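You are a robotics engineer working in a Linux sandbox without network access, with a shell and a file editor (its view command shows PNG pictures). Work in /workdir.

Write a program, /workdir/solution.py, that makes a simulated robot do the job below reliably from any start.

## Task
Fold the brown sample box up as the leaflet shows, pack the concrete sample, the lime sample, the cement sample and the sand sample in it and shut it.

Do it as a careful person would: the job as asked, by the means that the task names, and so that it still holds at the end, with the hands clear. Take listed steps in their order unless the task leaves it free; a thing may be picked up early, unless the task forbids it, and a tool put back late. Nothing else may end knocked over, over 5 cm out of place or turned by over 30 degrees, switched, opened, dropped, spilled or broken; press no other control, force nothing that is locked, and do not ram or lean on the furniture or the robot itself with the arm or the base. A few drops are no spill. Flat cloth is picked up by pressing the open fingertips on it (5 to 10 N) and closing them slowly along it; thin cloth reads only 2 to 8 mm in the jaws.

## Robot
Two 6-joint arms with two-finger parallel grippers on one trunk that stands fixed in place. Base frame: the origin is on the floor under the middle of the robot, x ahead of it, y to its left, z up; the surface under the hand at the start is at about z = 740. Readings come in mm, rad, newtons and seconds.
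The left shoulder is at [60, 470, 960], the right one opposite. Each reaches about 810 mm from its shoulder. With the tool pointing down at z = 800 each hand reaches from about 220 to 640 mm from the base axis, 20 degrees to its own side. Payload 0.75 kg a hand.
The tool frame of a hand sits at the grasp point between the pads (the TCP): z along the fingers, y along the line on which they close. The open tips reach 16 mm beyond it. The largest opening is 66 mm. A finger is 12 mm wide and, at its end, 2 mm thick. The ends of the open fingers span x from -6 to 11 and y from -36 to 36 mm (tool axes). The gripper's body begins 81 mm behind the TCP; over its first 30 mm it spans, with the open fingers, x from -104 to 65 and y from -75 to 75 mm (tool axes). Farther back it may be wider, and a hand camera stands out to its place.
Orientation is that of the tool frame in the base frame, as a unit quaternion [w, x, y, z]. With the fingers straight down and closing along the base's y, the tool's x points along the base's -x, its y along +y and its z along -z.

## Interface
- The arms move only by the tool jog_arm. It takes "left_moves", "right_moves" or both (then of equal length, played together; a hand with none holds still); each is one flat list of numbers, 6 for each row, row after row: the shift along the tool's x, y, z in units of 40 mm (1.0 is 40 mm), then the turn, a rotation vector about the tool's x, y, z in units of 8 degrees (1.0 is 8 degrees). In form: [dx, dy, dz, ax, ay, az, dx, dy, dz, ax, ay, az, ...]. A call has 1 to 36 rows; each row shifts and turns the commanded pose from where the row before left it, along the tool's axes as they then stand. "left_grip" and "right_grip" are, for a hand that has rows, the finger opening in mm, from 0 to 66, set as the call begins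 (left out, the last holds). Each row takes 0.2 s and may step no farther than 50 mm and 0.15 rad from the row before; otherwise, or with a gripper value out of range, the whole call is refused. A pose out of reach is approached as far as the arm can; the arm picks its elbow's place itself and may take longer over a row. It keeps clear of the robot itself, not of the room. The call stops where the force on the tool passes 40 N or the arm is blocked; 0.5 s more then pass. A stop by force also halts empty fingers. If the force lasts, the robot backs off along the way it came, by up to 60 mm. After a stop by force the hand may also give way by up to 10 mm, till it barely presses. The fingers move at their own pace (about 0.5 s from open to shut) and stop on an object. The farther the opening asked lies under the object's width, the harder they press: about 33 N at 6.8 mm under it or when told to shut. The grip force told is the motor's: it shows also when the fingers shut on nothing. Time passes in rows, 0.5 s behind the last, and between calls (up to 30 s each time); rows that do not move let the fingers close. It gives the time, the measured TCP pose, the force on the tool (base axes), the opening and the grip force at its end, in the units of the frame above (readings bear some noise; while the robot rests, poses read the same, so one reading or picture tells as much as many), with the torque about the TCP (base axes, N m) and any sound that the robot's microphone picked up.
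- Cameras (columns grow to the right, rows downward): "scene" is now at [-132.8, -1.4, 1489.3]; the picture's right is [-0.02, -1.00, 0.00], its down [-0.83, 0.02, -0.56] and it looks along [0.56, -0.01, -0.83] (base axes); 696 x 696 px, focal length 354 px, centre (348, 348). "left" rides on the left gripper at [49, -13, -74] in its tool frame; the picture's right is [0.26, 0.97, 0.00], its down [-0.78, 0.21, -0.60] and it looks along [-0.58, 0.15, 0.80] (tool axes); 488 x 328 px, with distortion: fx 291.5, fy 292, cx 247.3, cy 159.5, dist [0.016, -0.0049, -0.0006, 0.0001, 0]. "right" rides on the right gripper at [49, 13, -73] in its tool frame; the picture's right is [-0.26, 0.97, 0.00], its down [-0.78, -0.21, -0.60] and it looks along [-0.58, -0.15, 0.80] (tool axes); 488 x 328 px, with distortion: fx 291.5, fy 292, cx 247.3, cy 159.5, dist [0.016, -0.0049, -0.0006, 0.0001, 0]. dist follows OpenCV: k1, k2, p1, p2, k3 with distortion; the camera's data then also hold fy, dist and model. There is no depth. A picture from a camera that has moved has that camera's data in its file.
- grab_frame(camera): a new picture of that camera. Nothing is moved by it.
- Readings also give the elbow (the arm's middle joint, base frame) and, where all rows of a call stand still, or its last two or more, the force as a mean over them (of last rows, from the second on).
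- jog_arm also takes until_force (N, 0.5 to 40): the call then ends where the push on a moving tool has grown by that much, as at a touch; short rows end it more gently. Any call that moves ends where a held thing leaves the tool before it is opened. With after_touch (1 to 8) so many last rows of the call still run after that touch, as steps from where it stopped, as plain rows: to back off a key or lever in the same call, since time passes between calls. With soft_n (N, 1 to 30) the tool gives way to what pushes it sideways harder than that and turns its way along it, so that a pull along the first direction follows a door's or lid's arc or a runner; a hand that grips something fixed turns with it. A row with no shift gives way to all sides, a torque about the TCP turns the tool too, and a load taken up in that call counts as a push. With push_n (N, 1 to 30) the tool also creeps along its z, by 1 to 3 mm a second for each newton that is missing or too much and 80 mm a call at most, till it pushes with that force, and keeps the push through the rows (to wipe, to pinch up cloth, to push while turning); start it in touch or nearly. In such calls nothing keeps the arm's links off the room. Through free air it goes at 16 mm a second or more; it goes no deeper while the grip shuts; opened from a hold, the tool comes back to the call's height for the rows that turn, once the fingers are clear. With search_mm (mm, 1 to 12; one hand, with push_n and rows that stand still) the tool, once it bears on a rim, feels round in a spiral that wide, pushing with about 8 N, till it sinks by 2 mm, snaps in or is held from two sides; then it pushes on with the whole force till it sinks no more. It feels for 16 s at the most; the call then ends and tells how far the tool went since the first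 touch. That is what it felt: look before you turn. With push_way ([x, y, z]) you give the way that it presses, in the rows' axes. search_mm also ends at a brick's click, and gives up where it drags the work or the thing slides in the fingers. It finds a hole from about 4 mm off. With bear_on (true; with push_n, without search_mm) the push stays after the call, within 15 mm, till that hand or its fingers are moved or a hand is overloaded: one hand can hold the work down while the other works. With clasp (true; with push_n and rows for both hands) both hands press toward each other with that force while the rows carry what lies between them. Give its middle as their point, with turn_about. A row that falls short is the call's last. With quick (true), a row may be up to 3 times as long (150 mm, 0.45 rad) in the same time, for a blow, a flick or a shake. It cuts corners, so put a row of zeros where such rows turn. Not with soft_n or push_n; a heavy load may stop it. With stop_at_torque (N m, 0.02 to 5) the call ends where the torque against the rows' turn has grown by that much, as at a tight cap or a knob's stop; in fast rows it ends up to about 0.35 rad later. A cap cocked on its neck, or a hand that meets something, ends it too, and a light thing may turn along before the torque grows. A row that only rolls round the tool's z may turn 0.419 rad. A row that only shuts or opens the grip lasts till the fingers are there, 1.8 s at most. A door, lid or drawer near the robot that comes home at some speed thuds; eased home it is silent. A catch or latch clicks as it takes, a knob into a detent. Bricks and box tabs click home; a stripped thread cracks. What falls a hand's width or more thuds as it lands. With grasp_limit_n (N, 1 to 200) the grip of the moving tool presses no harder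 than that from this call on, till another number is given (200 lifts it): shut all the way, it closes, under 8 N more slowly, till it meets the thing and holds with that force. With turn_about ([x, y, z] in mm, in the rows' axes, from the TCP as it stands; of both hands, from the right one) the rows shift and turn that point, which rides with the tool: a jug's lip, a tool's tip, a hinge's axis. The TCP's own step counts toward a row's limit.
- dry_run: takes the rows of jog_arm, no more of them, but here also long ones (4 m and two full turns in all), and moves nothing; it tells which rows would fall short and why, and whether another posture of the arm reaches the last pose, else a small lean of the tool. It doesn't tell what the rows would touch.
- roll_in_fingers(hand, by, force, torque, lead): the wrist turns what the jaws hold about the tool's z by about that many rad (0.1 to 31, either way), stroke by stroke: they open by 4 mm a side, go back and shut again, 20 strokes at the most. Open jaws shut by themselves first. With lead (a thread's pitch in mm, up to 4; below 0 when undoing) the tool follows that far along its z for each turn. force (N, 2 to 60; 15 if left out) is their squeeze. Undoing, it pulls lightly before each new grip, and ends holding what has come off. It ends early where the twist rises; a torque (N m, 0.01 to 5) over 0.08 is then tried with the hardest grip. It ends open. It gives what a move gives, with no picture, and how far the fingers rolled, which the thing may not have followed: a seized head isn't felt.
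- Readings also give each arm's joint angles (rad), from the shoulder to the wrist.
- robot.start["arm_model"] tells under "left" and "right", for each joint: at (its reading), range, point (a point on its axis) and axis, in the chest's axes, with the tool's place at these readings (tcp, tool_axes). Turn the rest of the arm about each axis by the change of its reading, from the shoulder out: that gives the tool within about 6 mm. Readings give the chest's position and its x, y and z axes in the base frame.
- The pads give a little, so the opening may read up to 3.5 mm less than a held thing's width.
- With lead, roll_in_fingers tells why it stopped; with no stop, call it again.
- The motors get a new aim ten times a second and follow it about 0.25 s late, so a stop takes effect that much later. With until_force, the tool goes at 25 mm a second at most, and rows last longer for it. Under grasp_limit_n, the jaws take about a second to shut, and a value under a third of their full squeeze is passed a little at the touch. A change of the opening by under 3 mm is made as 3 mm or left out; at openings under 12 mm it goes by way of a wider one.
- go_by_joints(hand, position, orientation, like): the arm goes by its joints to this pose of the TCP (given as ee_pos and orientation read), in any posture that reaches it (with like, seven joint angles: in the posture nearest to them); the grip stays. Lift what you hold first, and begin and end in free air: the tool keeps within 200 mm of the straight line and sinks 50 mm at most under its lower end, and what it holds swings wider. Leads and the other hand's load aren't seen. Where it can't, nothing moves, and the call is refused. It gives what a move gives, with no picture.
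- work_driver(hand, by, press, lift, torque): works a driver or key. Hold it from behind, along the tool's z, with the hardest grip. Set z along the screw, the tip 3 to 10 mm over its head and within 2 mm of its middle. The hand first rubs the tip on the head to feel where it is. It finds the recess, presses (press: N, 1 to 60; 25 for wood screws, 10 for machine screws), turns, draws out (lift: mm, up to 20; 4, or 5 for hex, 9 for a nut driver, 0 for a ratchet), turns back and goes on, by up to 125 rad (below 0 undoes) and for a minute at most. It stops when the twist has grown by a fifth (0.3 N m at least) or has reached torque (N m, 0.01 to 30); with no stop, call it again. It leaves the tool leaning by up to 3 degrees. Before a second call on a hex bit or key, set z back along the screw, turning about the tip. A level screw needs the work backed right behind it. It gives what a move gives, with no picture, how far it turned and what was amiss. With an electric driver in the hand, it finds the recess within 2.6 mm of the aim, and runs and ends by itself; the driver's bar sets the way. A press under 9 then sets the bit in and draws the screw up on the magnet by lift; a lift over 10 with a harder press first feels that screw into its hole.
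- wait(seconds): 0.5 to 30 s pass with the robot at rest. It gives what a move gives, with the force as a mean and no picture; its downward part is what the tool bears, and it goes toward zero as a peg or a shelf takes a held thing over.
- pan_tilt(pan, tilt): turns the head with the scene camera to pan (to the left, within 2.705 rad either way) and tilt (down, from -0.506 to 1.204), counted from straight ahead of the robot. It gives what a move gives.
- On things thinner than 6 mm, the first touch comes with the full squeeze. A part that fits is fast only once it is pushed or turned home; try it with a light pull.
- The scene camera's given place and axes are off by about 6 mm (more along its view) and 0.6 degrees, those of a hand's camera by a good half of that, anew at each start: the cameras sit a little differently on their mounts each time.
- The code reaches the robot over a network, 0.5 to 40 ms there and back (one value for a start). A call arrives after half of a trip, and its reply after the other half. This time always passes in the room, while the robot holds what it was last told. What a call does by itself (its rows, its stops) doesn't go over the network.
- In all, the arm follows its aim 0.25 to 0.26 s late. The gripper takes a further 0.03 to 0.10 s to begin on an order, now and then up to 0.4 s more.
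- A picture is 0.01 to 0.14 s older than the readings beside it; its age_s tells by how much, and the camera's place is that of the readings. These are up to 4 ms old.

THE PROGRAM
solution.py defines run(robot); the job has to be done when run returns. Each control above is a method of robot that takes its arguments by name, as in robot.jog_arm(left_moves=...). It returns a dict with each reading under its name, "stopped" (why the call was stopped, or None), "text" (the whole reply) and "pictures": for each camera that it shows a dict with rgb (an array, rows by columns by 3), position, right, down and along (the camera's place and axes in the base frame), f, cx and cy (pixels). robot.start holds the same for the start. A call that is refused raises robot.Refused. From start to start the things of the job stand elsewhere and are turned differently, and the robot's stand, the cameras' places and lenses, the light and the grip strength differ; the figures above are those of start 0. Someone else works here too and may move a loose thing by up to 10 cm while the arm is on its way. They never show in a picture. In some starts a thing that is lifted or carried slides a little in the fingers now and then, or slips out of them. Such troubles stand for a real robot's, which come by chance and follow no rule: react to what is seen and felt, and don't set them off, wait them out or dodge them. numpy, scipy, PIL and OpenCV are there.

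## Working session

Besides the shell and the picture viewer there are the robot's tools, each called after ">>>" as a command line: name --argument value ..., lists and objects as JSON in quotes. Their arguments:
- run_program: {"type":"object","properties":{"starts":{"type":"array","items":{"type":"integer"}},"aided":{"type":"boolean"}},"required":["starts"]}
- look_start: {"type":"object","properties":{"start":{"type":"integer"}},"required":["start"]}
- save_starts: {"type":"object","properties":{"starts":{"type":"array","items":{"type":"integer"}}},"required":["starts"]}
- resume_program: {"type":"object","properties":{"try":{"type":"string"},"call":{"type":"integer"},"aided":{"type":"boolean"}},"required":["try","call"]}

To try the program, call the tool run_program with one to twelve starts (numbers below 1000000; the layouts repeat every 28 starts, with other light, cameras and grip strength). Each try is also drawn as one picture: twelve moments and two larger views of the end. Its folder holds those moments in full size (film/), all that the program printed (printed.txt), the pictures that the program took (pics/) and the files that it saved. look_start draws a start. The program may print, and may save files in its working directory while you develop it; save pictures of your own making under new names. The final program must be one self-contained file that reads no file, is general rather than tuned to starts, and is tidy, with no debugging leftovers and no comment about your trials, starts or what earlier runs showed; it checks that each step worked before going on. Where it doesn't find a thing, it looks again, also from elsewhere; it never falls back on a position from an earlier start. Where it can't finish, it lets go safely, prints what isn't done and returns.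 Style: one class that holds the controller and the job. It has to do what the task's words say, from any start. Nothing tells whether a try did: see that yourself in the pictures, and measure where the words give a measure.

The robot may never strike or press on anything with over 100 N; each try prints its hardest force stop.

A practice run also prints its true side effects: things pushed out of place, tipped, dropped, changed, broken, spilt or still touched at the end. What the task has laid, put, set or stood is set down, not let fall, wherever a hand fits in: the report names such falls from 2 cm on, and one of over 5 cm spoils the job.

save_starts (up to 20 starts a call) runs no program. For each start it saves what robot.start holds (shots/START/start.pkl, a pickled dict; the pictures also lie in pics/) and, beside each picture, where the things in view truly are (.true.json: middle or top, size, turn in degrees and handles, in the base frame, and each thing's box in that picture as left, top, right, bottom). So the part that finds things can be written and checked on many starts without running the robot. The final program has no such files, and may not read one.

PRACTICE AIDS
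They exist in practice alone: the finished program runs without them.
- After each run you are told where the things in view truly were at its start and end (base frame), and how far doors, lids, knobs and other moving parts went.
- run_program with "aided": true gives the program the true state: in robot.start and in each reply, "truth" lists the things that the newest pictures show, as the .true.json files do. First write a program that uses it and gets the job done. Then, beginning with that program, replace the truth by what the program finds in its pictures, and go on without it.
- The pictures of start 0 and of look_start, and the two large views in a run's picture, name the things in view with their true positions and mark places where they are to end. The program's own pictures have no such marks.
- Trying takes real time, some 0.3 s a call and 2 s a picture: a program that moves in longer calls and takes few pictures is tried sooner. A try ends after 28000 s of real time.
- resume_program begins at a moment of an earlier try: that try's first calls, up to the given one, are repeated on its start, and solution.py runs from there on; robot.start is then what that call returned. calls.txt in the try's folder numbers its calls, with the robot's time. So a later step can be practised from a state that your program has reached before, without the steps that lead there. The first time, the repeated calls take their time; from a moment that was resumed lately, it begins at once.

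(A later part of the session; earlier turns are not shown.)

```bash
cd /workdir && cat src/e_tools.py src/f_carry.py
```

```text
    # ---------------------------------------------------------------- working on the box

    def aim(self, point, axes, offset=TIP, force=ZERO):
        """An aim given in the box frame."""
        return self.at(*point), self.box_axes() @ axes, np.array(offset, float), self.box_axes() @ force

    def point_of(self, hand):
        """Where the tool's aimed point truly is."""
        tcp, axes = self.true_pose(hand)
        return tcp + axes @ self.aimed[hand][2]

    def own_side(self, hand):
        """The direction in the box frame that points to the hand's own side."""
        return -V if hand == self.front_hand else V

    def near_side(self):
        """The sign of u on the box's side that is nearer to the robot."""
        return -1 if abs(wrap(self.box[2])) < 90 else 1

    def least_lean(self, hand, aims_at, lean=0, reach=REACH):
        """The least lean, from this one on, at which the hand reaches all of aims_at(lean)."""
        while lean < 46 and max(self.stretch(hand, aim) for aim in aims_at(lean)) > reach:
            lean += 2
        return lean

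    def come_down(self, hand, aim, width):
        """Go to an aim in free air from above."""
        self.travel({hand: aim}, {hand: width})
        if not self.holding_down:
            self.confirm_box()
        self.move({hand: aim})
        self.settle(hand)

    def confirm_box(self, tolerance=4):
        """Make sure that the box still lies where it was last seen."""
        before = self.box.copy()
        if self.track([self.look('scene')]) < .6 or abs((self.box - before) * [1, 1, 2]).max() > tolerance:
            raise RuntimeError('the box has moved')

    def hold_down(self, hand, u, v, lean, force=18):
        """Keep the box in place with the shut fingertips of one hand."""
        def press(lean, z=CARD, force=0):
            return self.aim((u, v, z), leaning(towards, lean), (8, 0, 16), -UP * force)

        for inwards in np.arange(0, 1, .1):
            towards = unit(self.own_side(hand) + U * self.near_side() * inwards)
            if self.stretch(hand, press(44)) < REACH - 20:
                break
        lean = self.least_lean(hand, lambda lean: [press(lean)], lean, REACH - 20)
        self.bear_down(hand, press(lean, CARD, force))

    def bear_down(self, hand, aim, width=0):
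        """Set the fingertips down on an aim, and keep the box in place with its force."""
        self.park(*(set(HANDS) - {hand}))
        self.come_down(hand, (aim[0] + 17 * UP, *aim[1:3], ZERO), width)
        self.move({hand: [(aim[0] + UP, *aim[1:3], ZERO), aim]}, step=8)
        self.holding_down = hand, aim
        self.confirm_box(8)

    def finger(self, hand, v, z, width, tilt, push=0., lift=0.):
        """An aim on the box's middle line for a hand whose fingers close along v, with its top tilted to its
        own side. It is for the point between the tips that lies `width` / 2 towards that side."""
        outwards = self.own_side(hand)
        axes = leaning(U * self.near_side(), 0, outwards, tilt)
        return self.aim((0, v, z), axes, (2.5, width / 2 * np.sign(axes[:, 1] @ outwards), 16), UP * lift - outwards * push)

    def braced(self, force):
        """The holding hand's aim, with this force in the box frame besides its press."""
        hand, (point, axes, offset, press) = self.holding_down
        return {hand: (point, axes, offset, press + self.box_axes() @ force)}

    def lift_off(self, *hands):
        """Ease off sideways first, so that nothing is flung or dragged, then lift the hands."""
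        paths = {}
        for hand in hands:
            point, axes, offset, force = self.aimed[hand]
            self.trim[hand] = np.zeros(6)
            rest = np.r_[self.point_of(hand)[:2], point[2]], axes, offset
            paths[hand] = [(*rest, force * UP), (*rest, ZERO), self.above((*rest, ZERO), point[2] - TABLE + 25)]
        self.move(paths, step=15)
        if self.holding_down and self.holding_down[0] in hands:
            self.holding_down = None

    def clear_view(self):
        """Let go of the box, park both hands and take a scene picture."""
        if self.holding_down:
            self.lift_off(self.holding_down[0])
        self.park(*HANDS)
        return self.look('scene')

    def inspect(self, hand, u, v, bearing=None, elevation=56, distance=250):
        """A picture of a place on the box from a hand's camera, by default from the hand's own side."""
        bearing = self.box[2] + (90 * self.own_side(hand)[1] if bearing is None else bearing)
        for lower in range(0, 31, 3):
            aim = self.viewing_aim(hand, self.at(u, v, 20), bearing, elevation - lower, distance + 5 * lower)
            if self.stretch(hand, aim) < REACH:
                break
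        self.travel({hand: aim}, {hand: OPEN}, height=min(aim[0][2] - TABLE, 110))
        self.wait(.5)
        return self.look(hand)

    def disagreement(self, views, options):
        """For each option (box pose, folds): the area in mm2 on which it is at odds with the views."""
        wrong = np.zeros(len(options))
        frames = [panel_frames(*option) for option in options]
        for view in views:
            points = np.vstack([on_panels(frame, RIM_PANEL[::4], RIM[::4, :3]) for frame in frames])
            size = np.array(view['card'].shape[::-1])
            low, high = (np.clip(bound(project(view, points), 0), 0, size - 1).astype(int) for bound in (np.min, np.max))
            stride = 1 if view['camera'] == 'scene' else 3
            pixels = np.mgrid[low[0]:high[0]:stride, low[1]:high[1]:stride].reshape(2, -1).T
            card = np.clip(view['card'][pixels[:, 1], pixels[:, 0]] * 1.3 - .15, 0, 1)
            pixels, card = pixels[np.isfinite(card)], card[np.isfinite(card)]
            area = (stride * np.linalg.norm(self.at(0, 0, 0) - view['eye']) / view['focal'][0]) ** 2
            wrong += [abs(shows_card(view, frame, pixels) - card).sum() * area for frame in frames]
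        return wrong

    def measure(self, views, *names):
        """Find the angles of these folds, which may be far from what is expected of them."""
        self.track(views)
        for name in names:
            angles = np.r_[self.folds.get(name, 0), np.arange(0, 121, 12)]
            wrong = self.disagreement(views, [(self.box, {**self.folds, name: angle}) for angle in angles])
            self.folds[name] = angles[np.argmin(wrong + 2 * abs(angles - angles[0]))]
        return self.track(views, names)

    def locate_box(self, view, least=.5):
        """Find the box anew, also if it has been pushed away."""
        if self.track([view], shift=6) > .8:
            return
        if not any(angle > 20 for angle in self.folds.values()):
            share = self.find_blank(view)
        else:
            for span, twist in ((80, 24), (40, 12), (20, 6), (10, 3)):
                poses = [self.box + np.multiply(step, [span, span, twist]) for step in np.array([*np.ndindex(3, 3, 3)]) - 1]
                self.box = poses[self.disagreement([view], [(pose, self.folds) for pose in poses]).argmin()]
            share = self.track([view], shift=10, radii=(20, 12, 6, 3))
        if share < least:
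            raise RuntimeError('the box is not where it can be made out')

    def working_pose(self, edge):
        """Where the box should lie for work on a card's edge this far beyond its middle line: the least
        and the greatest x, and y and yaw. A near edge lies well on the table, or well over its rim."""
        yaw = 0 if self.near_side() < 0 else 180
        y = 65 * SIDE[self.front_hand]
        needed = np.array([[u, y + v * cos_sin(yaw)[0], TABLE + z] for v in (-150, 0, 150, 280)
                           for u, z in ((150, 0), (208, 80))]) - (0 if edge > 0 else 30 * U)
        high = next((x for x in range(440, 300, -4) if self.leaflet_gap(needed + x * U).min() > 12), 300)
        low = max(394, self.table_edge + 90)
        if edge > 0:
            high = min(high, max(low + 12, 414))
        elif edge < 0 and self.table_edge - edge > 406:
            high = min(high, self.table_edge - edge - 12)
            low = min(low, high - 12)
        elif edge < 0:
            low = max(low, self.table_edge - edge + 14)
        if low + 12 > high:
            low = high - 12 if edge > 0 else low if edge < 0 else max(high - 12, 376)
        return low, max(high, low + 12), y, yaw

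    def bring_box(self, edge=0):
        """Slide the box to where the next fold has room."""
        for _ in range(6):
            self.locate_box(self.clear_view())
            low, high, y, yaw = self.working_pose(edge)
            if low - 2 <= self.box[0] <= high + 2 and abs(self.box[1] - y) < 18 and abs(wrap(self.box[2] - yaw)) < 4.5:
                if not self.clear_space(self.box):
                    return
                continue
            goal = np.array([low + 6, y, self.box[2] + wrap(yaw - self.box[2])])
            if not self.clear_space(goal):
                self.slide_box(goal)
        raise RuntimeError('the box does not stay where it is put')

    def slide_box(self, goal, press=6., friction=.5):
        """Slide the box to a pose with one hand on its floor and one on its lid."""
        start, end = self.box.copy(), goal
        spots = {self.front_hand: -10 * V, self.lid_hand: 190 * V}

        def touch(hand, pose, z=CARD, force=ZERO):
            def leaned(lean):
                return point, turn(np.cross(UP, SHOULDER[hand] - point), lean) @ upright, TIP, force

            axes = turn(UP, pose[2])
            point = np.array([*pose[:2], TABLE + z]) + axes @ spots[hand]
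            upright = leaning(axes @ U * self.near_side(), 0)
            return leaned(self.least_lean(hand, lambda lean: [leaned(lean)], 10, REACH - 25))

        def both(pose, z=CARD + 1, force=0.):
            return {hand: touch(hand, pose, z, -UP * force) for hand in HANDS}

        def drag(hand):
            pull = unit(touch(hand, end)[0] - touch(hand, start)[0] + 1e-6) * friction
            return [touch(hand, start + (end - start) * t, CARD + 1, (pull - UP) * press) for t in np.linspace(0, 1, 6)]

        self.travel(both(start), dict.fromkeys(HANDS, 0))
        self.confirm_box(8)
        self.move(both(start, 20))
        self.settle(*HANDS)
        self.move(both(start), step=8)
        self.move(both(start, force=press))
        for _ in range(5):
            self.move({hand: drag(hand) for hand in HANDS}, step=8)
            self.box = goal.copy()
            self.locate_box(self.look('scene'), .3)
            miss = goal - self.box
            miss[2] = wrap(miss[2])
            if (abs(miss) < (5, 10, 2.5)).all() or (abs(miss) > (40, 40, 18)).any():
                break
            start, end = end, end + .8 * miss
        self.lift_off(*HANDS)

    # ---------------------------------------------------------------- the samples

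    def see_samples(self, view):
        """Update the places of all samples; one that is not seen is looked for with a hand's camera."""
        for name in SAMPLES:
            place = self.find_sample(view, name)
            if place is not None:
                place = self.find_sample(view, name, place, 15)
            self.samples[name] = self.search_sample(name) if place is None else place

    def search_sample(self, name):
        for hand in HANDS:
            for x, y in ((400, 100), (450, 320), (350, 320)):
                target = np.array([x, SIDE[hand] * y, TABLE])
                self.travel({hand: self.viewing_aim(hand, target, self.bearing(hand, target), 55, 330)}, {hand: OPEN})
                self.wait(.5)
                place = self.find_sample(self.look(hand), name, target, 180)
                if place is not None:
                    self.park(hand)
                    return place
            self.park(hand)
        raise RuntimeError(f'the {name} is not to be seen')

    @staticmethod
    def in_box_frame(pose, place):
        return (turn(UP, pose[2]).T @ np.r_[place[:2] - pose[:2], 0])[:2]

    def in_the_way(self, place, goal, margin=0):
        """Whether a sample at this place would be met by the box on its way to a pose, or by the hands there."""
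        areas = [(self.box + (goal - self.box) * t, 170, -200, 320) for t in np.linspace(0, 1, 5)]
        for pose, half, front, back in areas + [(goal, 215, -255, 335), (goal, 80, -325, 335)]:
            u, v = self.in_box_frame(pose, place)
            if abs(u) < half + margin and front - margin < v < back + margin:
                return True
        return False

    def clear_space(self, goal):
        """Set aside the samples that are in the way of folding the box at this pose. Tells if there were any."""
        self.see_samples(self.look('scene'))
        names = [name for name in SAMPLES if self.in_the_way(self.samples[name], goal)]
        for name in sorted(names, key=lambda name: -abs(self.samples[name][1])):
            self.set_aside(name, goal)
        return bool(names)

    def set_aside(self, name, goal):
        """Move a sample to the nearest free spot that is within easy reach and out of the way."""
        place = self.samples[name]
        hand = HANDS[int(place[1] < 0)]
        spots = table_grid(np.arange(max(280, self.table_edge + 50), 620, 15), SIDE[hand] * np.arange(200, 505, 15))
        spots = [spot for spot in spots.reshape(-1, 3)
                 if not self.in_the_way(spot, goal, 22) and self.leaflet_gap(spot[None])[0] > 90
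                 and np.linalg.norm((spot - SHOULDER[hand])[:2]) < 550
                 and all(np.linalg.norm(spot[:2] - other[:2]) > 95 for key, other in self.samples.items() if key != name)]
        if not spots:
            raise RuntimeError(f'there is no room to set the {name} aside')
        self.carry(hand, name, min(spots, key=lambda spot: np.linalg.norm(spot[:2] - place[:2])), range(0, 360, 15))

    @staticmethod
    def grip_aim(place, bearing, lean):
        """The aim for gripping a sample that stands on this point."""
        return place + 19 * UP, leaning(np.r_[cos_sin(bearing), 0], lean), TIP - 7 * UP, ZERO

    def plan_carry(self, hand, name, source, goal, goal_bearings):
        """The hand's lean, and its bearings for taking a sample and for setting it down."""
        others = np.array([[*place[:2], TABLE + 25, 36 if key == CONCRETE else 24]
                           for key, place in self.samples.items() if key != name])

        def cost(place, bearing, lean, width):
            aim = self.grip_aim(place, bearing, lean)
            q = self.joints_for(hand, aim)
            if q is None or abs(q[5]) > 2.7 or q[4] < .3 or self.stretch(hand, self.above(aim)) > REACH - 10:
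                return np.inf
            cloud = self.hand_cloud(hand, aim, width)
            gap = min((np.linalg.norm(cloud[:, None] - others[:, :3], axis=2) - others[:, 3]).min(), self.card_gap(cloud))
            return (abs(wrap(bearing - self.bearing(hand, place))) / 10 + abs(lean) / 2 + 40 * max(abs(q[3]) - 1.2, 0)
                    + 4 * max(12 - gap, 0) + 5 * max(25 - self.clearance(hand, aim, width), 0))

        bearings = self.samples[name][2] + np.array([0, 180]) if name == CONCRETE else range(0, 360, 15)
        plans = []
        for lean in range(-24, 49, 8):
            take = min((cost(source, bearing, lean, OPEN), bearing) for bearing in bearings)
            put = min((cost(goal, bearing, lean, 52), bearing) for bearing in goal_bearings)
            plans.append((take[0] + put[0], lean, take[1], put[1]))
        if np.isinf(min(plans)[0]):
            raise RuntimeError(f'the {name} is out of reach')
        return min(plans)[1:]

    def carry(self, hand, name, goal, goal_bearings):
        """Take a sample, carry it low, and set it down on the goal."""
        self.park(*(set(HANDS) - {hand}))
        for _ in range(3):
            expected = self.samples[name]
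            lean, bearing, goal_bearing = self.plan_carry(hand, name, np.r_[expected[:2], TABLE], goal, goal_bearings)
            over = self.backed(self.grip_aim(np.r_[expected[:2], TABLE], bearing, lean), 80, 30)
            self.travel({hand: over}, {hand: OPEN})
            self.move({hand: over})
            self.wait(.5)
            place = self.find_sample(self.look(hand), name, expected, 110)
            if place is None:
                raise RuntimeError(f'the {name} is no longer where it was')
            self.samples[name] = place
            if np.linalg.norm(place[:2] - expected[:2]) < 12:
                break
        if name == CONCRETE:
            bearing += wrap(2 * (place[2] - bearing)) / 2
        take, put = self.grip_aim(np.r_[place[:2], TABLE], bearing, lean), self.grip_aim(goal, goal_bearing, lean)
        self.move({hand: self.backed(take, 35)})
        self.settle(hand)
        self.move({hand: take}, step=10)
        self.move({hand: take}, {hand: 0}, rows=6, grasp_limit_n=20)
        width = self.reading[hand + '_width']
        if abs(width - (BLOCK[1] if name == CONCRETE else 2 * JAR_RADIUS) + 1.5) > 4.5:
            raise RuntimeError(f'the {name} is not in the fingers')
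        self.in_hand = hand
        self.move({hand: self.above(take, CARRY_HEIGHT)}, step=15)
        self.trim[hand] = np.zeros(6)
        self.move({hand: self.route(hand, [put], CARRY_HEIGHT)}, step=25)
        self.settle(hand)
        if self.reading[hand + '_width'] < width - 6:
            self.in_hand = None
            raise RuntimeError(f'the {name} has slipped out')
        self.move({hand: (put[0] + 14 * UP, *put[1:])}, step=10)
        self.settle(hand)
        self.move({hand: (*put[:3], -UP)}, step=4)
        self.move({hand: self.aimed[hand]}, {hand: width + 10}, rows=3, grasp_limit_n=200)
        self.in_hand = None
        self.move({hand: self.above(put, 80)}, step=15)
        self.samples[name] = np.r_[goal[:2], goal_bearing]

    def packed(self, name):
        u, v = self.in_box_frame(self.box, self.samples[name])
        return abs(u) < 72 and -50 < v < 50

    def pack(self):
        """Set the samples in two rows, each hand filling the row on its own side, the block first."""
        self.locate_box(view := self.clear_view())
        self.see_samples(view)
        for _ in range(len(SAMPLES) + 2):
            loose = [name for name in SAMPLES if not self.packed(name)]
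            if not loose:
                return
            name = loose[0]
            hand = HANDS[int(self.samples[name][1] < self.at(0, 50, 0)[1])]
            taken = [self.in_box_frame(self.box, self.samples[key]) for key in SAMPLES if key not in loose]
            rows = (-21, 27) if name == CONCRETE else (-23, 33)
            cells = [(u * self.near_side(), v) for v in rows[::1 if hand == self.front_hand else -1] for u in (37, -40)]
            free = [cell for cell in cells if all(np.linalg.norm(other - cell) > 35 for other in taken)]
            if not free:
                raise RuntimeError(f'there is no room in the box for the {name}')
            if np.linalg.norm(self.samples[name][:2] - SHOULDER[hand][:2]) > 620:
                self.set_aside(name, self.box)
            bearings = self.box[2] + np.arange(0, 360, 180 if name == CONCRETE else 15)
            self.carry(hand, name, self.at(*free[0], CARD), bearings)
            self.locate_box(view := self.clear_view())
            self.see_samples(view)
        raise RuntimeError('the samples do not all stand in the box')
```

```bash
cd /workdir && cat src/g_fold.py
```

```text
    # ---------------------------------------------------------------- folding

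    @staticmethod
    def hinge_of(name):
        """The middle of a flat panel's hinge, and the way out from it."""
        _, (u, v), way, _ = PANELS[name]
        return np.array([u, 183 if name[0] == 'wing' else v, 0.]), np.array([*way, 0.])

    def inspect_panel(self, hand, name, upright=False):
        """A picture along a panel's hinge: a flat one to show how far it has risen, or, of an upright
        panel, one from a little inside, so that its edge stands against the table."""
        hinge, outwards = self.hinge_of(name)
        way = self.own_side(hand) - .4 * outwards * U * upright
        u, v, _ = hinge + self.own_side(hand) * (25 if upright else 55)
        return self.inspect(hand, u, v, np.degrees(np.arctan2(way[1], way[0])), 56 if upright else 40)

    def panel_finger(self, hand, name):
        """Gives the maker of aims for an open finger outside a panel: so far out from the panel's
        hinge and so high, pulling inwards and lifting with these forces."""
        hinge, outwards = self.hinge_of(name)
        towards = np.cross(UP, outwards)
        towards *= np.sign(towards @ self.box_axes().T @ (SHOULDER[hand] - self.at(*hinge)))

        def finger(lean, tilt, out, z, pull=0., lift=0., more_tilt=0.):
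            axes = leaning(towards, lean, outwards, tilt + more_tilt)
            offset = (2.5 + min(5.5, .55 * lean), OPEN / 2 * np.sign(axes[:, 1] @ outwards), 16)
            return self.aim(hinge + outwards * out + UP * z, axes, offset, UP * lift - outwards * pull)

        for tilt in (12, 9, 6, 3):
            lean = self.least_lean(hand, lambda lean: [finger(lean, tilt, out, 0) for out in (54, -30)])
            if self.joints_for(hand, finger(lean, tilt, 62, 0)) is not None:
                break
        return partial(finger, lean, tilt)

    @staticmethod
    def crease_load(angle, lever):
        """The force that it takes to bend a crease to this angle."""
        return (1.2 * angle + 18) / lever

    def swing_edge(self, hand, name, width, last, push):
        """Press a finger against a panel's edge, and take that along by friction up to an angle."""
        finger, outwards = self.panel_finger(hand, name), self.hinge_of(name)[1]
        rest = np.clip(self.folds.get(name, 0), 0, last)
        overlap = min(width * cos_sin(rest)[1], 13)
        push *= np.interp(overlap, (2, 6, 11), (1, .5, .25))

        def on_edge(angle, load):
            c, s = cos_sin(angle)
            return finger(c * width - overlap / 5, s * width - overlap - 1, c * push + s * load, c * load - s * push)

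        out, z = width * cos_sin(rest)[0] + 6, width * cos_sin(rest)[1] - overlap - 1
        self.come_down(hand, finger(out + (44 if name == 'front wall' else 0), z + 13), OPEN)
        down = -2 if overlap < 5 else 0
        self.move({hand: [finger(out, z), finger(out, z, 0, 2 * down)]}, step=6)
        self.move({hand: on_edge(rest, down), **self.braced(outwards * max(push - 3.5, 2))}, step=2, force_step=2)
        self.move({hand: [on_edge(angle, 1.25 * self.crease_load(angle, width))
                          for angle in [*np.arange(rest + 5, last - 2, 5), last]]}, step=3.5)
        return finger

    def raise_panel(self, hand, name, width, angles, dwell, push=6.5, most=np.inf):
        """Lift a panel by its edge until it stays high enough for a finger to get under it. Then bend it
        over through these angles, but no farther once it pushes back with `most`, and keep it there for
        `dwell` seconds, so that it springs back to the angle wanted."""
        radius = width - 13

        def under(angle, share=1):
            (c, s), load = cos_sin(angle), share * self.crease_load(angle, radius)
            return finger(radius * c + 2 * s, radius * s - 2 * c + 1.5, load * s, load * c,
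                          np.interp(angle, (60, 140), (0, 12)))

        for more in (0, 1, 2, 3, 4):
            if self.folds.get(name, 0) >= 14:
                break
            finger = self.swing_edge(hand, name, width, 50 if self.folds.get(name, 0) > 5 else 45, push + more)
            away = (width + 40, 20) if name == 'front wall' else (width + 8, width + 4)
            self.move({hand: finger(*away), **self.braced(ZERO)}, step=6)
            self.folds[name] = 15
            self.measure([self.inspect_panel(hand, name), self.look('scene')], name)
        if self.folds[name] < 10:
            raise RuntimeError('the finger slips off the edge of the card')
        finger = self.swing_edge(hand, name, width, 65, push)
        for top in angles:
            self.lead(hand, [under(top)])
            if top > 130 and self.reading[hand + '_contact_force'][2] > most:
                break
        if top > 160:
            self.move({hand: finger(-radius, 5, 2, -12, 12)}, step=4)
        for part in range(0, dwell, 30):
            self.wait(min(dwell - part, 30))
        self.trim[hand] = np.zeros(6)
        self.move({hand: [under(angle, 0) for angle in np.arange(top - 15, 59, -15)]
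                   + [finger(width * .7 + 8, radius), finger(width * .7 + 8, 90)], **self.braced(ZERO)}, step=12)

    def check_fold(self, hand, name, least):
        self.locate_box(scene := self.clear_view())
        self.measure([scene, self.inspect_panel(hand, name, True)], name)
        if self.folds[name] < least:
            raise RuntimeError('the card has sprung back too far')

    def fold_side(self, far):
        """Raise the near (-1) or the far (1) side."""
        s = -far * self.near_side()
        name, = self.folding = [('side', s)]
        self.bring_box(far * 135.5)
        self.hold_down(self.lid_hand, -50 * s, 10, 38)
        self.raise_panel(self.front_hand, name, 44, (75, 90, 105, 118, 128, 134, 138, 141, 144, 147), 60, most=11)
        self.folds[name] = 83
        self.check_fold(self.front_hand, name, 78)

    def fold_ear(self, hand, name):
        """Swing an ear of a side in with the open fingers, then pinch it against the side to crease it."""
        along, outwards, gap = self.own_side(hand), U * name[1], 22 if hand == self.front_hand else 15

        def finger(out, ahead, width, tilt=0, z=12, lean=None):
            axes = leaning(along, leaned if lean is None else lean, outwards, tilt)
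            return self.aim(outwards * (91.5 + out) + along * (68.2 + ahead) + UP * z, axes,
                            (2.5, width / 2 * np.sign(axes[:, 1] @ outwards), 16))

        def swung(angle, radius, width, tilt=0):
            c, s = cos_sin(angle)
            return finger(2 * c - radius * s, radius * c + 7 * s, width, tilt)

        leaned = self.least_lean(hand, lambda lean: [finger(22, 44, OPEN, 8, lean=lean), finger(-25, -30, -OPEN, lean=lean),
                                                     finger(4, -30, 15, lean=lean)], 22)
        self.come_down(hand, finger(24, 44, OPEN, 8), OPEN)
        self.move({hand: [swung(angle, 43, OPEN, 8) for angle in range(0, 81, 20)]}, step=8)
        self.move({hand: [finger(-42, 64, 46, 4), finger(-2, 64, -46), finger(-2, 36, -46)]}, {hand: 46}, step=20)
        self.move({hand: [swung(angle, 38, -OPEN) for angle in (25, 45, 65, 80, 100, 120, 135)]}, {hand: OPEN}, step=8)
        self.move({hand: finger(3 - gap, -27, -gap)}, {hand: gap}, step=12)
        self.wait(3)
        self.move({hand: finger(-30, -24, -56)}, {hand: 56}, step=12)
        self.move({hand: [finger(-38, 12, -56), finger(-38, 20, -56, z=90)]}, step=20)
        self.folds[name] = 90

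    def fold_ears(self, hand):
        """Fold the two ears on this hand's end of the box."""
        kind = 'front ear' if hand == self.front_hand else 'back ear'
        ears, self.folding = [(kind, 1), (kind, -1)], []
        self.bring_box()
        if hand == self.front_hand:
            self.hold_down(self.lid_hand, 0, 100, 38, 12)
        else:
            self.hold_down(self.front_hand, 0, -50, 40, 12)
        for name in ears:
            if self.folds.get(name, 0) < 60:
                self.fold_ear(hand, name)
        self.locate_box(self.clear_view())
        self.track([view := self.inspect(hand, 0, 130 * self.own_side(hand)[1])], [('side', 1), ('side', -1)])
        self.folds.update({name: self.ear_angle(view, name) for name in ears})
        if min(self.folds[name] for name in ears) < 60:
            raise RuntimeError('an ear has sprung back')

    def ear_angle(self, view, name):
        """An ear stands in front of other card, so it is told by the dark cut edge along its top."""
        dark = cv2.morphologyEx(view['rgb'][..., 1], cv2.MORPH_BLACKHAT, np.ones((7, 7)))
        dark = cv2.GaussianBlur(np.minimum(dark, .2), (0, 0), 1.5)
        top = (RIM_PANEL == list(PANELS).index(name)) & (abs(RIM[:, 0]) > 124)

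        def darkness(angle):
            points = on_panels(panel_frames(self.box, {**self.folds, name: angle}), RIM_PANEL[top], RIM[top, :3])
            return np.nan_to_num(sample(dark, project(view, points))).mean()

        return max(range(0, 121, 4), key=darkness)

    def crease_wall_top(self, push=6.5):
        """Push the front panels up by their edge until the wall top's crease gives, and bend that over."""
        hand, edge = self.front_hand, -162.7
        overlap = np.clip(.7 * sum(self.folds.get(name, 0) for name in FRONT) - 4, 0, 7)

        def finger(v, z, *forces):
            return self.finger(hand, v, max(z - overlap, -1), OPEN, 15, *forces)

        self.come_down(hand, finger(edge - 5, 12 + overlap), OPEN)
        self.move({hand: [finger(edge - 5, -1), finger(edge - 5, -1, 0, -4)]}, step=6)
        self.move({hand: finger(edge, -1, push, -1), **self.braced(-V * push / 2)}, step=2, force_step=2)
        path = []
        for bend in range(2, 15, 2):
            out, z = sum(length * cos_sin(bend * share) for length, share in ((43, 1), (6.7, 1.85), (41.4, 2.6)))
            c, s = cos_sin(1.8 * bend)
            path.append(finger(-70 - out, z - 1, push * c + .7 * s, .7 * c - push * s))
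        self.move({hand: path}, step=2, force_step=9)
        self.move({hand: [finger(-142, 35, 4), finger(-130, 40, 2.5)], **self.braced(-V)}, step=3)
        self.lead(hand, [finger(v, z, 2.5) for v, z in ((-125, 42), (-117, 43), (-111, 43), (-110, 43))], 3)
        self.trim[hand] = np.zeros(6)
        self.move({hand: [finger(-120, 40), finger(-150, 32), finger(-150, 80)], **self.braced(ZERO)}, step=12)

    def roll_front(self):
        """Roll the inner wall over the ears with the inner finger while the outer one keeps the front
        wall upright, then pinch the double wall."""
        hand, finger = self.front_hand, partial(self.finger, self.front_hand)
        self.come_down(hand, finger(-112, 65, -54, 50), 54)
        self.move({hand: [finger(v, z, -54, 50, push) for v, z, push in
                          ((-95, 65, 0), (-80, 66, 1), (-62, 66, 1.5), (-50, 66, 2.5))]}, step=5)
        for outer, inner in (((-74, 26), (-42, 65)), ((-74, 26), (-42, 65)), ((-73, 22), (-38, 54)),
                             ((-73, 18), (-37, 45)), ((-73, 15), (-37, 36)), ((-73, 12), (-39, 27)),
                             ((-73, 9), (-41, 16)), ((-73, 7), (-44, 7))):
            across = np.subtract(inner, outer)
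            self.make_up(hand)
            self.move({hand: finger(*np.add(inner, outer) / 2, 0, np.degrees(np.arctan2(*across[::-1])), 2, -1)},
                      {hand: np.hypot(*across)}, step=4, rows=2)
        self.trim[hand] = np.zeros(6)
        for width in (25, 21, 17, 13, 9):
            self.move({hand: finger(width / 2 - 73, 11 - width / 6, 0, 0)}, {hand: width}, step=4, rows=2)
        self.pinch_front()

    def pinch_front(self):
        """Pinch the double wall and rock the hand, which draws the inner wall's tabs down into their slots."""
        hand, pinch = self.front_hand, partial(self.finger, self.front_hand, -68.5, 11, 0)
        for _ in range(5):
            self.move({hand: pinch(8)}, {hand: 15 if self.reading[hand + '_width'] < 11 else 0}, rows=3)
            self.move({hand: [pinch(8), pinch(-2)]}, {hand: 0}, rows=4)
            if self.clicks >= 2:
                break
        for limit in (15, 8, 4):
            self.move({hand: pinch(0)}, {hand: 0}, rows=4, grasp_limit_n=limit)
        self.move({hand: pinch(0)}, {hand: 24}, rows=3, grasp_limit_n=200)
        self.move({hand: self.above(pinch(0), 80)}, step=15)

    def choose_shape(self, views, names, shapes):
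        """Take up those angles of the named folds that agree best with the views."""
        shapes = [self.folds | dict(zip(names, angles)) for angles in shapes]
        self.folds = shapes[self.disagreement(views, [(self.box, shape) for shape in shapes]).argmin()]

    def see_front(self, views):
        """Find how far the front wall has got, starting from the shapes that it can take on its way."""
        self.choose_shape(views, FRONT, ((0, 0, 0), (0, 25, 0), (0, 48, 0), (25, 0, 0), (25, 48, 0),
                                         (44, 0, 0), (44, 48, 0), (50, 48, 28), (50, 52, 60), (90, 90, 90)))
        self.track(views, {0: FRONT[:2], 90: []}.get(self.folds['inner wall'], FRONT))

    def click_front(self):
        """Press the top of the double wall, then over each of its tabs, until both have clicked into the floor."""
        hand = self.front_hand

        def press(u, z, force=0):
            return self.aim((u, -66, z), leaning(-V, 12), TIP, -UP * force)

        for u in (0, 40, -40):
            self.come_down(hand, press(u, 58), 40)
            self.move({hand: press(u, 47)}, step=5)
            for force in (5, 10, 15, 20):
                self.move({hand: press(u, 46, force)}, rows=2)
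            self.move({hand: [press(u, 47), press(u, 90)]})
            if self.clicks >= 2:
                return

    def fold_front(self):
        """Raise the front wall, roll its top and the inner wall over the ears, and click the tabs home."""
        self.folding = FRONT
        self.bring_box()
        self.hold_down(self.lid_hand, 0, 55, 44)
        for more in (0, -1.5, 1.5):
            if self.folds.get('wall top', 0) < 33 and self.folds.get('front wall', 0) < 25:
                self.crease_wall_top(6.5 + more)
                self.see_front([self.look('scene')])
        if self.folds['wall top'] < 25:
            raise RuntimeError('the finger slips off the edge of the card')
        if self.folds['front wall'] < 35:
            self.raise_panel(self.front_hand, 'front wall', 45, (78, 78), 1)
            self.see_front([self.look('scene')])
            if self.folds['front wall'] < 25:
                raise RuntimeError('the front wall has not come up')
        if self.folds['inner wall'] != 90:
            self.roll_front()
            self.folds.update(dict.fromkeys(FRONT, 90))
        elif self.clicks < 2:
            self.come_down(self.front_hand, self.finger(self.front_hand, -66, 11, 0, 0), 34)
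            self.pinch_front()
        self.click_front()
        self.see_front([self.clear_view(), self.inspect(self.front_hand, 0, -100)])
        if self.folds['inner wall'] != 90 or self.clicks < 2:
            raise RuntimeError('the tabs of the inner wall are not home')

    def fold_wing(self, far):
        """Raise the lid's near (-1) or far (1) wing."""
        s = -far * self.near_side()
        name, = self.folding = [('wing', s)]
        self.bring_box(far * 123.5)
        self.hold_down(self.front_hand, -35 * s, 166, 44)
        self.raise_panel(self.lid_hand, name, 36.5, (*range(75, 151, 15), 168, 168), 2, 8.5)
        self.folds[name] = 90
        self.check_fold(self.lid_hand, name, 88)

    def hold_floor(self):
        self.bear_down(self.front_hand, self.finger(self.front_hand, -10, CARD, 0, 20, 0, -15))

    def see_flap(self):
        """Find the flap's angle, and those of the creases that it hangs on."""
        views = [self.inspect(self.lid_hand, 0, 230), self.look('scene')]
        self.choose_shape(views, self.folding, np.array([*np.ndindex(4, 3, 5)]) * (8, 8, 20))
        self.track(views, self.folding)

    def lift_lid(self, push):
        """Lift the whole lid by the flap's edge, so that it stays a little off the table."""
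        def on_edge(angle, push, lift):
            c, s = cos_sin(angle)
            return self.finger(hand, 71.7 + c * (210.3 - angle / 12), s * 210 - 1, OPEN, 15, c * push + s * lift, c * lift - s * push)

        hand = self.lid_hand
        self.come_down(hand, self.finger(hand, 288, 12, OPEN, 15), OPEN)
        self.move({hand: [self.finger(hand, 288, -1, OPEN, 15, 0, lift) for lift in (0, -3)]}, step=6)
        self.move({hand: on_edge(0, push, -2), **self.braced(V * push / 2)}, step=2, force_step=2)
        self.move({hand: [on_edge(angle, push, 1) for angle in (1.5, 3, 5, 8, 12, 16, 20, 25, 30, 35)]}, step=7)
        self.move({hand: [on_edge(24, push, 0), on_edge(14, push / 2, 0), self.finger(hand, 295, 50, OPEN, 15)],
                   **self.braced(ZERO)}, step=12)

    def bend_flap(self):
        """Pinch the flap by its faces, and turn it over about its crease."""
        hand, (v, z) = self.lid_hand, self.lid_end()
        slope = self.folds['back wall'] + self.folds['lid']
        first = min(90 - slope - self.folds['flap'], 52)

        def pinch(tilt, v=v, z=max(z, 22)):
            return self.backed(self.finger(hand, v, z, 0, tilt), 9)

        self.come_down(hand, self.backed(pinch(first), 50), OPEN)
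        self.move({hand: pinch(first)}, step=10)
        self.move({hand: pinch(first)}, {hand: 0}, rows=5)
        self.move({hand: [pinch(tilt, 246, 14) for tilt in np.linspace(first - 10, -20, 6)]}, step=8)
        self.lead(hand, [pinch(-25, 246, 14)] * 2)
        self.wait(10)
        self.trim[hand] = np.zeros(6)
        self.move({hand: pinch(32 - slope)}, step=8)
        self.move({hand: [self.aimed[hand], self.backed(self.aimed[hand], 55)]}, {hand: 30}, step=12, rows=2)

    def fold_flap(self):
        """The flap is too stiff to be lifted by its edge alone: lift the lid, and take it from there."""
        self.folding = BACK + ['flap']
        self.bring_box()
        self.hold_floor()
        if 'flap' in self.folds:
            self.see_flap()
        for push in (4, 5, 6, 7):
            if self.lid_end()[1] < 12 and self.folds.get('flap', 0) < 15:
                self.lift_lid(push)
                self.see_flap()
        if self.folds['flap'] < 45:
            self.bend_flap()
            self.see_flap()
        if self.folds['flap'] < 45:
            raise RuntimeError('the flap has not come up')
```

```bash
cd /workdir && cat src/h_shut.py src/x_run.py dev.py job.py mk.py
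```

```text
    # ---------------------------------------------------------------- the lid

    def behind_lid(self, wall, lid, along, width, tilt, force):
        """An aim for a fingertip of the lid hand on the back of the lid, `along` from its hinge,
        with the back wall and the lid at these angles over the table."""
        way, normal = cos_sin(lid), cos_sin(lid + 90)
        v, z = np.array([71.7, CARD / 2]) + 43.1 * cos_sin(wall) + along * way - normal * CARD / 2
        return self.finger(self.lid_hand, v, z, width, tilt, -force * normal[0], force * normal[1])

    def lid_end(self):
        """The place (v, z) of the crease between the lid and its flap."""
        wall = self.folds.get('back wall', 0)
        return np.array([71.7, 0]) + 43.1 * cos_sin(wall) + 133 * cos_sin(wall + self.folds.get('lid', 0))

    def see_lid(self, views):
        """Find the angles of the back wall and the lid, which may be far from what is expected of them."""
        sprung = [(wall, lid) for wall in range(0, 57, 14) for lid in range(0, 57, 14)]
        self.choose_shape(views, BACK, sprung + [(70, 30), (70, 70), (75, 90), (88, 78), (88, 92)])
        return self.track(views, BACK)

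    def raise_back_wall(self):
        """Get a finger under the lid and push it up, until the back wall stands against the ears."""
        hand = self.lid_hand

        def under(angle, share):
            bend = self.folds.get('lid', 0)
            lid = angle + bend + share * (.64 * max(bend, 0) + 10)
            return self.behind_lid(angle, lid, 112, OPEN, np.interp(angle, (30, 90), (45, 30)), 1.2 * share)

        self.folding = BACK
        self.bring_box()
        self.hold_floor()
        v, z = self.lid_end()
        self.come_down(hand, self.finger(hand, v + 32, max(z - 20, 12), OPEN, 45), OPEN)
        self.move({hand: [self.finger(hand, v + ahead, max(z - 25, 3), OPEN, 45) for ahead in (10, -18)]}, step=8)
        rest = self.folds.get('back wall', 0)
        self.move({hand: [under(angle, min((angle - rest) / 15, 1)) for angle in np.linspace(rest + 5, 70, 7)]}, step=8)
        self.lead(hand, [under(angle, 1) for angle in (78, 86, 91, 91)])
        self.wait(5)
        self.trim[hand] = np.zeros(6)
        self.move({hand: [under(angle, 0) for angle in (80, 65, 50, 35)] + [self.backed(under(35, 0), 90)]}, step=15)
        self.folds['back wall'] = 42
        self.see_lid([self.clear_view()])
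        if self.folds['back wall'] < 30:
            raise RuntimeError('the back wall has not come up')

    def cupped(self, tilt, push):
        """The lid hand's aim with its outer fingertip behind the back wall; the less it is tilted,
        the lower its inner fingertip holds the lid."""
        return self.finger(self.lid_hand, 72, 38, OPEN, tilt, push, -3)

    def lay_lid_over(self):
        """Push the lid up and over with the inner finger until the outer one backs the wall."""
        hand, wall, bend = self.lid_hand, self.folds['back wall'], max(self.folds.get('lid', 0), 0)
        self.come_down(hand, self.finger(hand, self.lid_end()[0] + 85, 90, -70, 45), OPEN)
        way = [self.behind_lid(angle, angle * 1.1 + bend, 105, -70, 45, 1)
               for angle in np.linspace(wall - 10, 90, 6) if angle + bend < 100]
        way += [self.behind_lid(91, lid, along, -70, 45, 3) for lid, along in ((108, 100), (112, 58), (125, 58), (138, 58))
                if lid > 90 + bend]
        self.move({hand: way}, step=10)
        self.lead(hand, [self.cupped(tilt, 2) for tilt in (42, 34, 28, 24, 24)])
        self.folds.update({'back wall': 90, 'lid': 70})
        self.track([self.look('scene')], ['lid'])

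    def tuck_flap(self):
        """Bend the flap in past the front wall, and lower it into the box."""
        front, back, finger = self.front_hand, self.lid_hand, partial(self.finger, self.front_hand)

        def tuck(v, z, push=0, lift=0):
            return finger(v, z, -38, 62, push, lift)

        self.move({front: [finger(-68, 48, -36, 56), tuck(-75, 54), tuck(-100, 60), tuck(-95, 82), tuck(-74, 74)]}, step=12)
        self.settle(front)
        self.move({front: [tuck(-69, 69, 2), tuck(-63, 66, 5), tuck(-58, 66, 6)],
                   back: [self.cupped(23, push) for push in (3, 6, 7)]}, step=3, force_step=1.5)
        self.move({front: [tuck(-58, z, 6, -3) for z in (61, 56, 52)],
                   back: [self.cupped(tilt, 7) for tilt in (19, 15, 12)]}, step=3)
        self.move({front: tuck(-66, 52), back: self.cupped(12, 1)}, step=3, force_step=2)
        self.move({front: [tuck(-90, 54), finger(-90, 85, -38, 50)]}, step=12)
        self.trim[back] = np.zeros(6)
        self.move({back: [self.finger(back, 82, 44, OPEN, 14), self.finger(back, 100, 100, OPEN, 14)]}, step=10)
        self.holding_down = None
        self.folds.update({'back wall': 86, 'lid': 84, 'flap': 88})

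    def press_lid(self):
        """Press the lid's end flush with the walls, and give the creases time to set."""
        def press(z):
            return self.aim((0, -46, z), leaning(-V, 20), (8, 0, 16))

        hand = self.front_hand
        self.come_down(hand, press(self.lid_end()[1] + 14), 50)
        for z in (60, 54, 49, 46, 45):
            self.lead(hand, [press(z)])
            if self.reading[hand + '_contact_force'][2] > 14:
                break
        self.wait(20)
        self.lift_off(hand)
        self.folds.update({'back wall': 87, 'lid': 93})

    def lid_gape(self, views):
        """By how many degrees the lid is from lying level."""
        self.locate_box(views[0], 0)
        if self.see_lid(views) < .6:
            raise RuntimeError('the box is not where it can be made out')
        return 180 - self.folds['back wall'] - self.folds['lid']

    def shut(self):
        """Shut the lid, and see that it stays so."""
        if self.folds['back wall'] < 30:
            self.raise_back_wall()
        if self.lid_gape([self.clear_view()]) > 17:
            self.bear_down(self.front_hand, self.finger(self.front_hand, -65, 46, -36, 56, 0, -8), 36)
            self.lay_lid_over()
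            self.tuck_flap()
            if self.lid_gape([self.clear_view()]) > 17:
                raise RuntimeError('the flap has not gone in')
        self.press_lid()
        self.wait(10)
        gape = self.lid_gape([self.clear_view(), self.inspect(self.lid_hand, 0, 20, elevation=35)])
        self.park(*HANDS)
        if gape > 5 or self.folds['back wall'] < 80:
            raise RuntimeError('the lid has not stayed shut')


    # ---------------------------------------------------------------- the job

    def let_go(self):
        """After a mishap: set down what is held, open the fingers, draw the hands back and park them."""
        if self.in_hand and self.reading[self.in_hand + '_width'] > 25:
            point, axes, offset, _ = self.aimed[self.in_hand]
            with suppress(RuntimeError):
                self.move({self.in_hand: (np.r_[point[:2], TABLE + 20], axes, offset, ZERO)}, step=5, until_force=20)
        self.holding_down = self.in_hand = None
        for hand in HANDS:
            tcp, axes = self.true_pose(hand)
            here = self.aimed[hand] = tcp + axes @ TIP, axes, TIP, ZERO
            self.trim[hand] = np.zeros(6)
            if here[0][2] < TABLE + 100 or self.card_gap(self.hand_cloud(hand, here)) < 15:
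                width = self.reading[hand + '_width']
                self.move({hand: self.backed(here, 5)}, {hand: min(width + 10, OPEN) if width > 3 else 0}, rows=3, grasp_limit_n=200)
                self.move({hand: [self.backed(here, 45), self.above(self.backed(here, 45), 130)]}, step=15)
        self.park(*HANDS)

    def see_folding(self, scene):
        """Find how far the folds that are being made have got."""
        if self.folding == FRONT:
            self.see_front([scene])
        elif self.folding == BACK:
            self.see_lid([scene])
        else:
            self.measure([scene], *self.folding)

    def take_stock(self):
        """After a mishap: find the box again, whose shape may have changed too."""
        scene, box, folds, found = self.look('scene'), self.box, self.folds, []
        for angles in [(), ()] + [(40, 10), (70, 30), (80, 70), (88, 92)] * (self.folding == BACK):
            if angles:
                self.box, self.folds = box, folds | dict(zip(BACK, angles))
            self.locate_box(scene, 0)
            self.see_folding(scene)
            found.append((self.track([scene]), self.box, dict(self.folds)))
            if found[-1][0] > .85:
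                break
        _, self.box, self.folds = max(found, key=lambda item: item[0])

    def attempt(self, step, tries=6):
        """Do a step; if it goes wrong, let go, look and do it again. Gives the last trouble if it never works."""
        troubles, trouble = (RuntimeError, ValueError, self.robot.Refused), None
        for _ in range(tries):
            try:
                if trouble:
                    self.let_go()
                if trouble and self.leaflet:
                    self.take_stock()
                step()
                return None
            except troubles as error:
                trouble = error
        with suppress(*troubles):
            self.let_go()
        return trouble

    def steps(self):
        """The job, in the leaflet's order."""
        return [('finding the flat box', self.calibrate),
                ('raising the near side', partial(self.fold_side, -1)),
                ('raising the far side', partial(self.fold_side, 1)),
                ('folding the front ears in', lambda: self.fold_ears(self.front_hand)),
                ('folding the back ears in', lambda: self.fold_ears(self.lid_hand)),
                ('rolling the front wall over the ears', self.fold_front),
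                ('raising the near wing', partial(self.fold_wing, -1)),
                ('raising the far wing', partial(self.fold_wing, 1)),
                ('raising the flap', self.fold_flap),
                ('raising the back wall', self.raise_back_wall),
                ('packing the samples', self.pack),
                ('shutting the lid', self.shut)]

    def do_job(self):
        steps = self.steps()
        for i, (_, step) in enumerate(steps):
            if trouble := self.attempt(step):
                print(f'Stopped, as {trouble}. Not done: {", ".join(name for name, _ in steps[i:])}.')
                return
        print('The box is folded, packed and shut.')


def run(robot):
    BoxPacker(robot).do_job()


# ======================================================== dev harness
import pickle, traceback, time
np.set_printoptions(precision=1, suppress=True, linewidth=220)
LOG = []
def log(*a):
    LOG.append(' '.join(str(x) for x in a)); open('log.txt', 'w').write('\n'.join(LOG) + '\n')
def short(n): return n.replace('brown sample box', '').strip()
ABBR = {'left side': 'S-', 'right side': 'S+', 'left back ear': 'BE-', 'right back ear': 'BE+', 'left front ear': 'FE-', 'right front ear': 'FE+',
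        'front wall': 'fw', 'wall top': 'wt', 'inner wall': 'iw', 'back wall': 'bw', 'lid': 'lid', 'left lid wing': 'W-', 'right lid wing': 'W+', 'lid flap': 'fl'}
class Dev(BoxPacker):
    split = (); tries = 3; folding = []
    def __init__(s, robot):
        s.calls = 0; s.stage = 0; s.T = {}; s.seen = {}; s.shown = {}; s.quiet = False; s.tag = ''
        class Cnt:
            def __getattr__(_, k):
                f = getattr(robot, k)
                if not callable(f) or isinstance(f, type): return f
                def g(**kw): s.calls += 1; return f(**kw)
                return g
        if 'STATE' in globals():
            s.robot = Cnt(); s.reading = {}; s.in_step = True; s.__dict__.update(pickle.loads(STATE)); s.pics = []
            if 'clock' not in s.reading: s.reading = {'text': '', 'stopped': None}; s.wait(.5)
        else: super().__init__(Cnt()); s.note(robot.start)
        s.states = {}; s.pics = []
    def note(s, r):
        super().note(r); s.seen = {short(t['name']): t for t in r.get('truth', [])}; s.T.update(s.seen)
    def state(s):
        o = ''
        if '' in s.T:
            t = s.T['']; b = (*t['centre'][:2], t['yaw'], t['tilt'])
            if s.shown.get('b') is None or np.abs(np.array(b) - s.shown['b']).max() > .6: o += f"box({b[0]:.0f},{b[1]:.0f},{b[2]:.1f},t{b[3]:.0f}) "; s.shown['b'] = np.array(b)
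        for n, t in s.seen.items():
            if 'now' in t and abs(t['now'] - s.shown.get(n, 0)) > .9: o += f"{ABBR[n]}={t['now']:.0f} "; s.shown[n] = t['now']
        return o + ' '.join(l for l in s.reading['text'].split('\n') if 'heard' in l) + (s.reading['stopped'] or '')
    def show(s, hands):
        o = f"[{s.reading['clock']:.0f}] {s.tag} "; B = s.box_axes(); I = lambda v: '(' + ','.join(f'{x:.0f}' for x in np.round(v) + 0) + ')'
        for h in hands:
            p, R = s.true_pose(h); a = s.aimed[h]; at = p + R @ a[2]
            o += f"{h[0]}{I(B.T @ (at - s.at(0, 0, 0)))}e{I(B.T @ (at - a[0]))}"
            if s.reading[h + '_width'] < 64: o += f"w{s.reading[h + '_width']:.0f}"
            if a[3].any(): o += f"F{I(B.T @ s.reading[h + '_contact_force'])}"
            o += ' '
        log(o + s.state()); s.tag = ''
    def move(s, paths, *a, **k):
        import sys
        s.tag = s.tag or f'{sys._getframe(1).f_code.co_name}'
        n = max(len(p) if isinstance(p, list) else 1 for p in paths.values())
        if s.tag in s.split and n > 1:
            t = s.tag
            for i in range(n): s.tag = t; s.move({h: p[min(i, len(p) - 1)] if isinstance(p, list) else p for h, p in paths.items()}, *a, **k)
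            return
        try: super().move(paths, *a, **k)
        finally:
            if not s.quiet and (s.tag not in ('travel', 'settle', 'come_down') or s.reading['stopped']): s.show(paths)
            elif not s.quiet and (t := s.state()): log(s.tag, t)
            s.tag = ''
    def wait(s, t):
        super().wait(t)
        if not s.quiet and t > 1: log(f'wait{t}', s.state())
    def view_of(s, c, p):
        v = super().view_of(c, p); s.pics.append((c, p, {k: x for k, x in s.reading.items() if k not in ('pictures', 'text')}, s.calls, s.box.copy(), dict(s.folds), dict(s.T))); return v
    def track(s, views, free=(), **k):
        r = super().track(views, free, **k)
        if not s.quiet: log('track', [v['camera'] for v in views], f'{r:.2f}', s.box, ' '.join(f'{n}={s.folds[n]:.0f}' for n in free), s.state())
        return r
    def go(s, steps):
        try:
            for i, f in enumerate(steps + [None]):
                if i < s.stage: continue
                s.stage = i
                s.states[i] = (s.calls, pickle.dumps({**{k: v for k, v in s.__dict__.items() if k not in ('robot', 'reading', 'states', 'pics', 'split')}, 'reading': {k: v for k, v in s.reading.items() if k not in ('pictures', 'truth', 'arm_model')}}))
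                log(f'=== stage {i} after call {s.calls}')
                def g():
                    try: s.quiet = i == 0; f()
                    except Exception as e: s.quiet = False; log('TROUBLE', ' < '.join(x.name for x in traceback.extract_tb(e.__traceback__)[:0:-1] if x.name not in ('move', 'jog'))[:90], repr(e)[:200]); raise
                    s.quiet = False
                    if i == 0 and hasattr(s, "shares"): log('shares', min(s.shares), s.box, s.state(), s.table_edge, s.leaflet)
                if f and (t := s.attempt(g, s.tries)): log('GAVE UP', t); return
        except Exception: log(traceback.format_exc(limit=-3)[-500:])
        finally: pickle.dump(s.states, open('states.pkl', 'wb')); pickle.dump(s.pics, open('pics.pkl', 'wb'))
def run(robot):
    s=Dev(robot); s.split=()
    s.go([f for _,f in s.steps()])
import sys,pickle,glob
src=''.join(open(f).read() for f in sorted(glob.glob('src/[a-y]_*.py')))+open('dev.py').read()
if len(sys.argv)>2:
    S=pickle.load(open(f'runs/{sys.argv[1]}/states.pkl','rb')); c,b=S[int(sys.argv[2])]
    if len(sys.argv)>3: d=pickle.loads(b); d['stage']=int(sys.argv[3]); b=pickle.dumps(d)
    src+=f'STATE={b!r}\n'; print('resume at call',c)
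open('solution.py','w').write(src+open('job.py').read()); compile(open('solution.py').read(),'s','exec')
```

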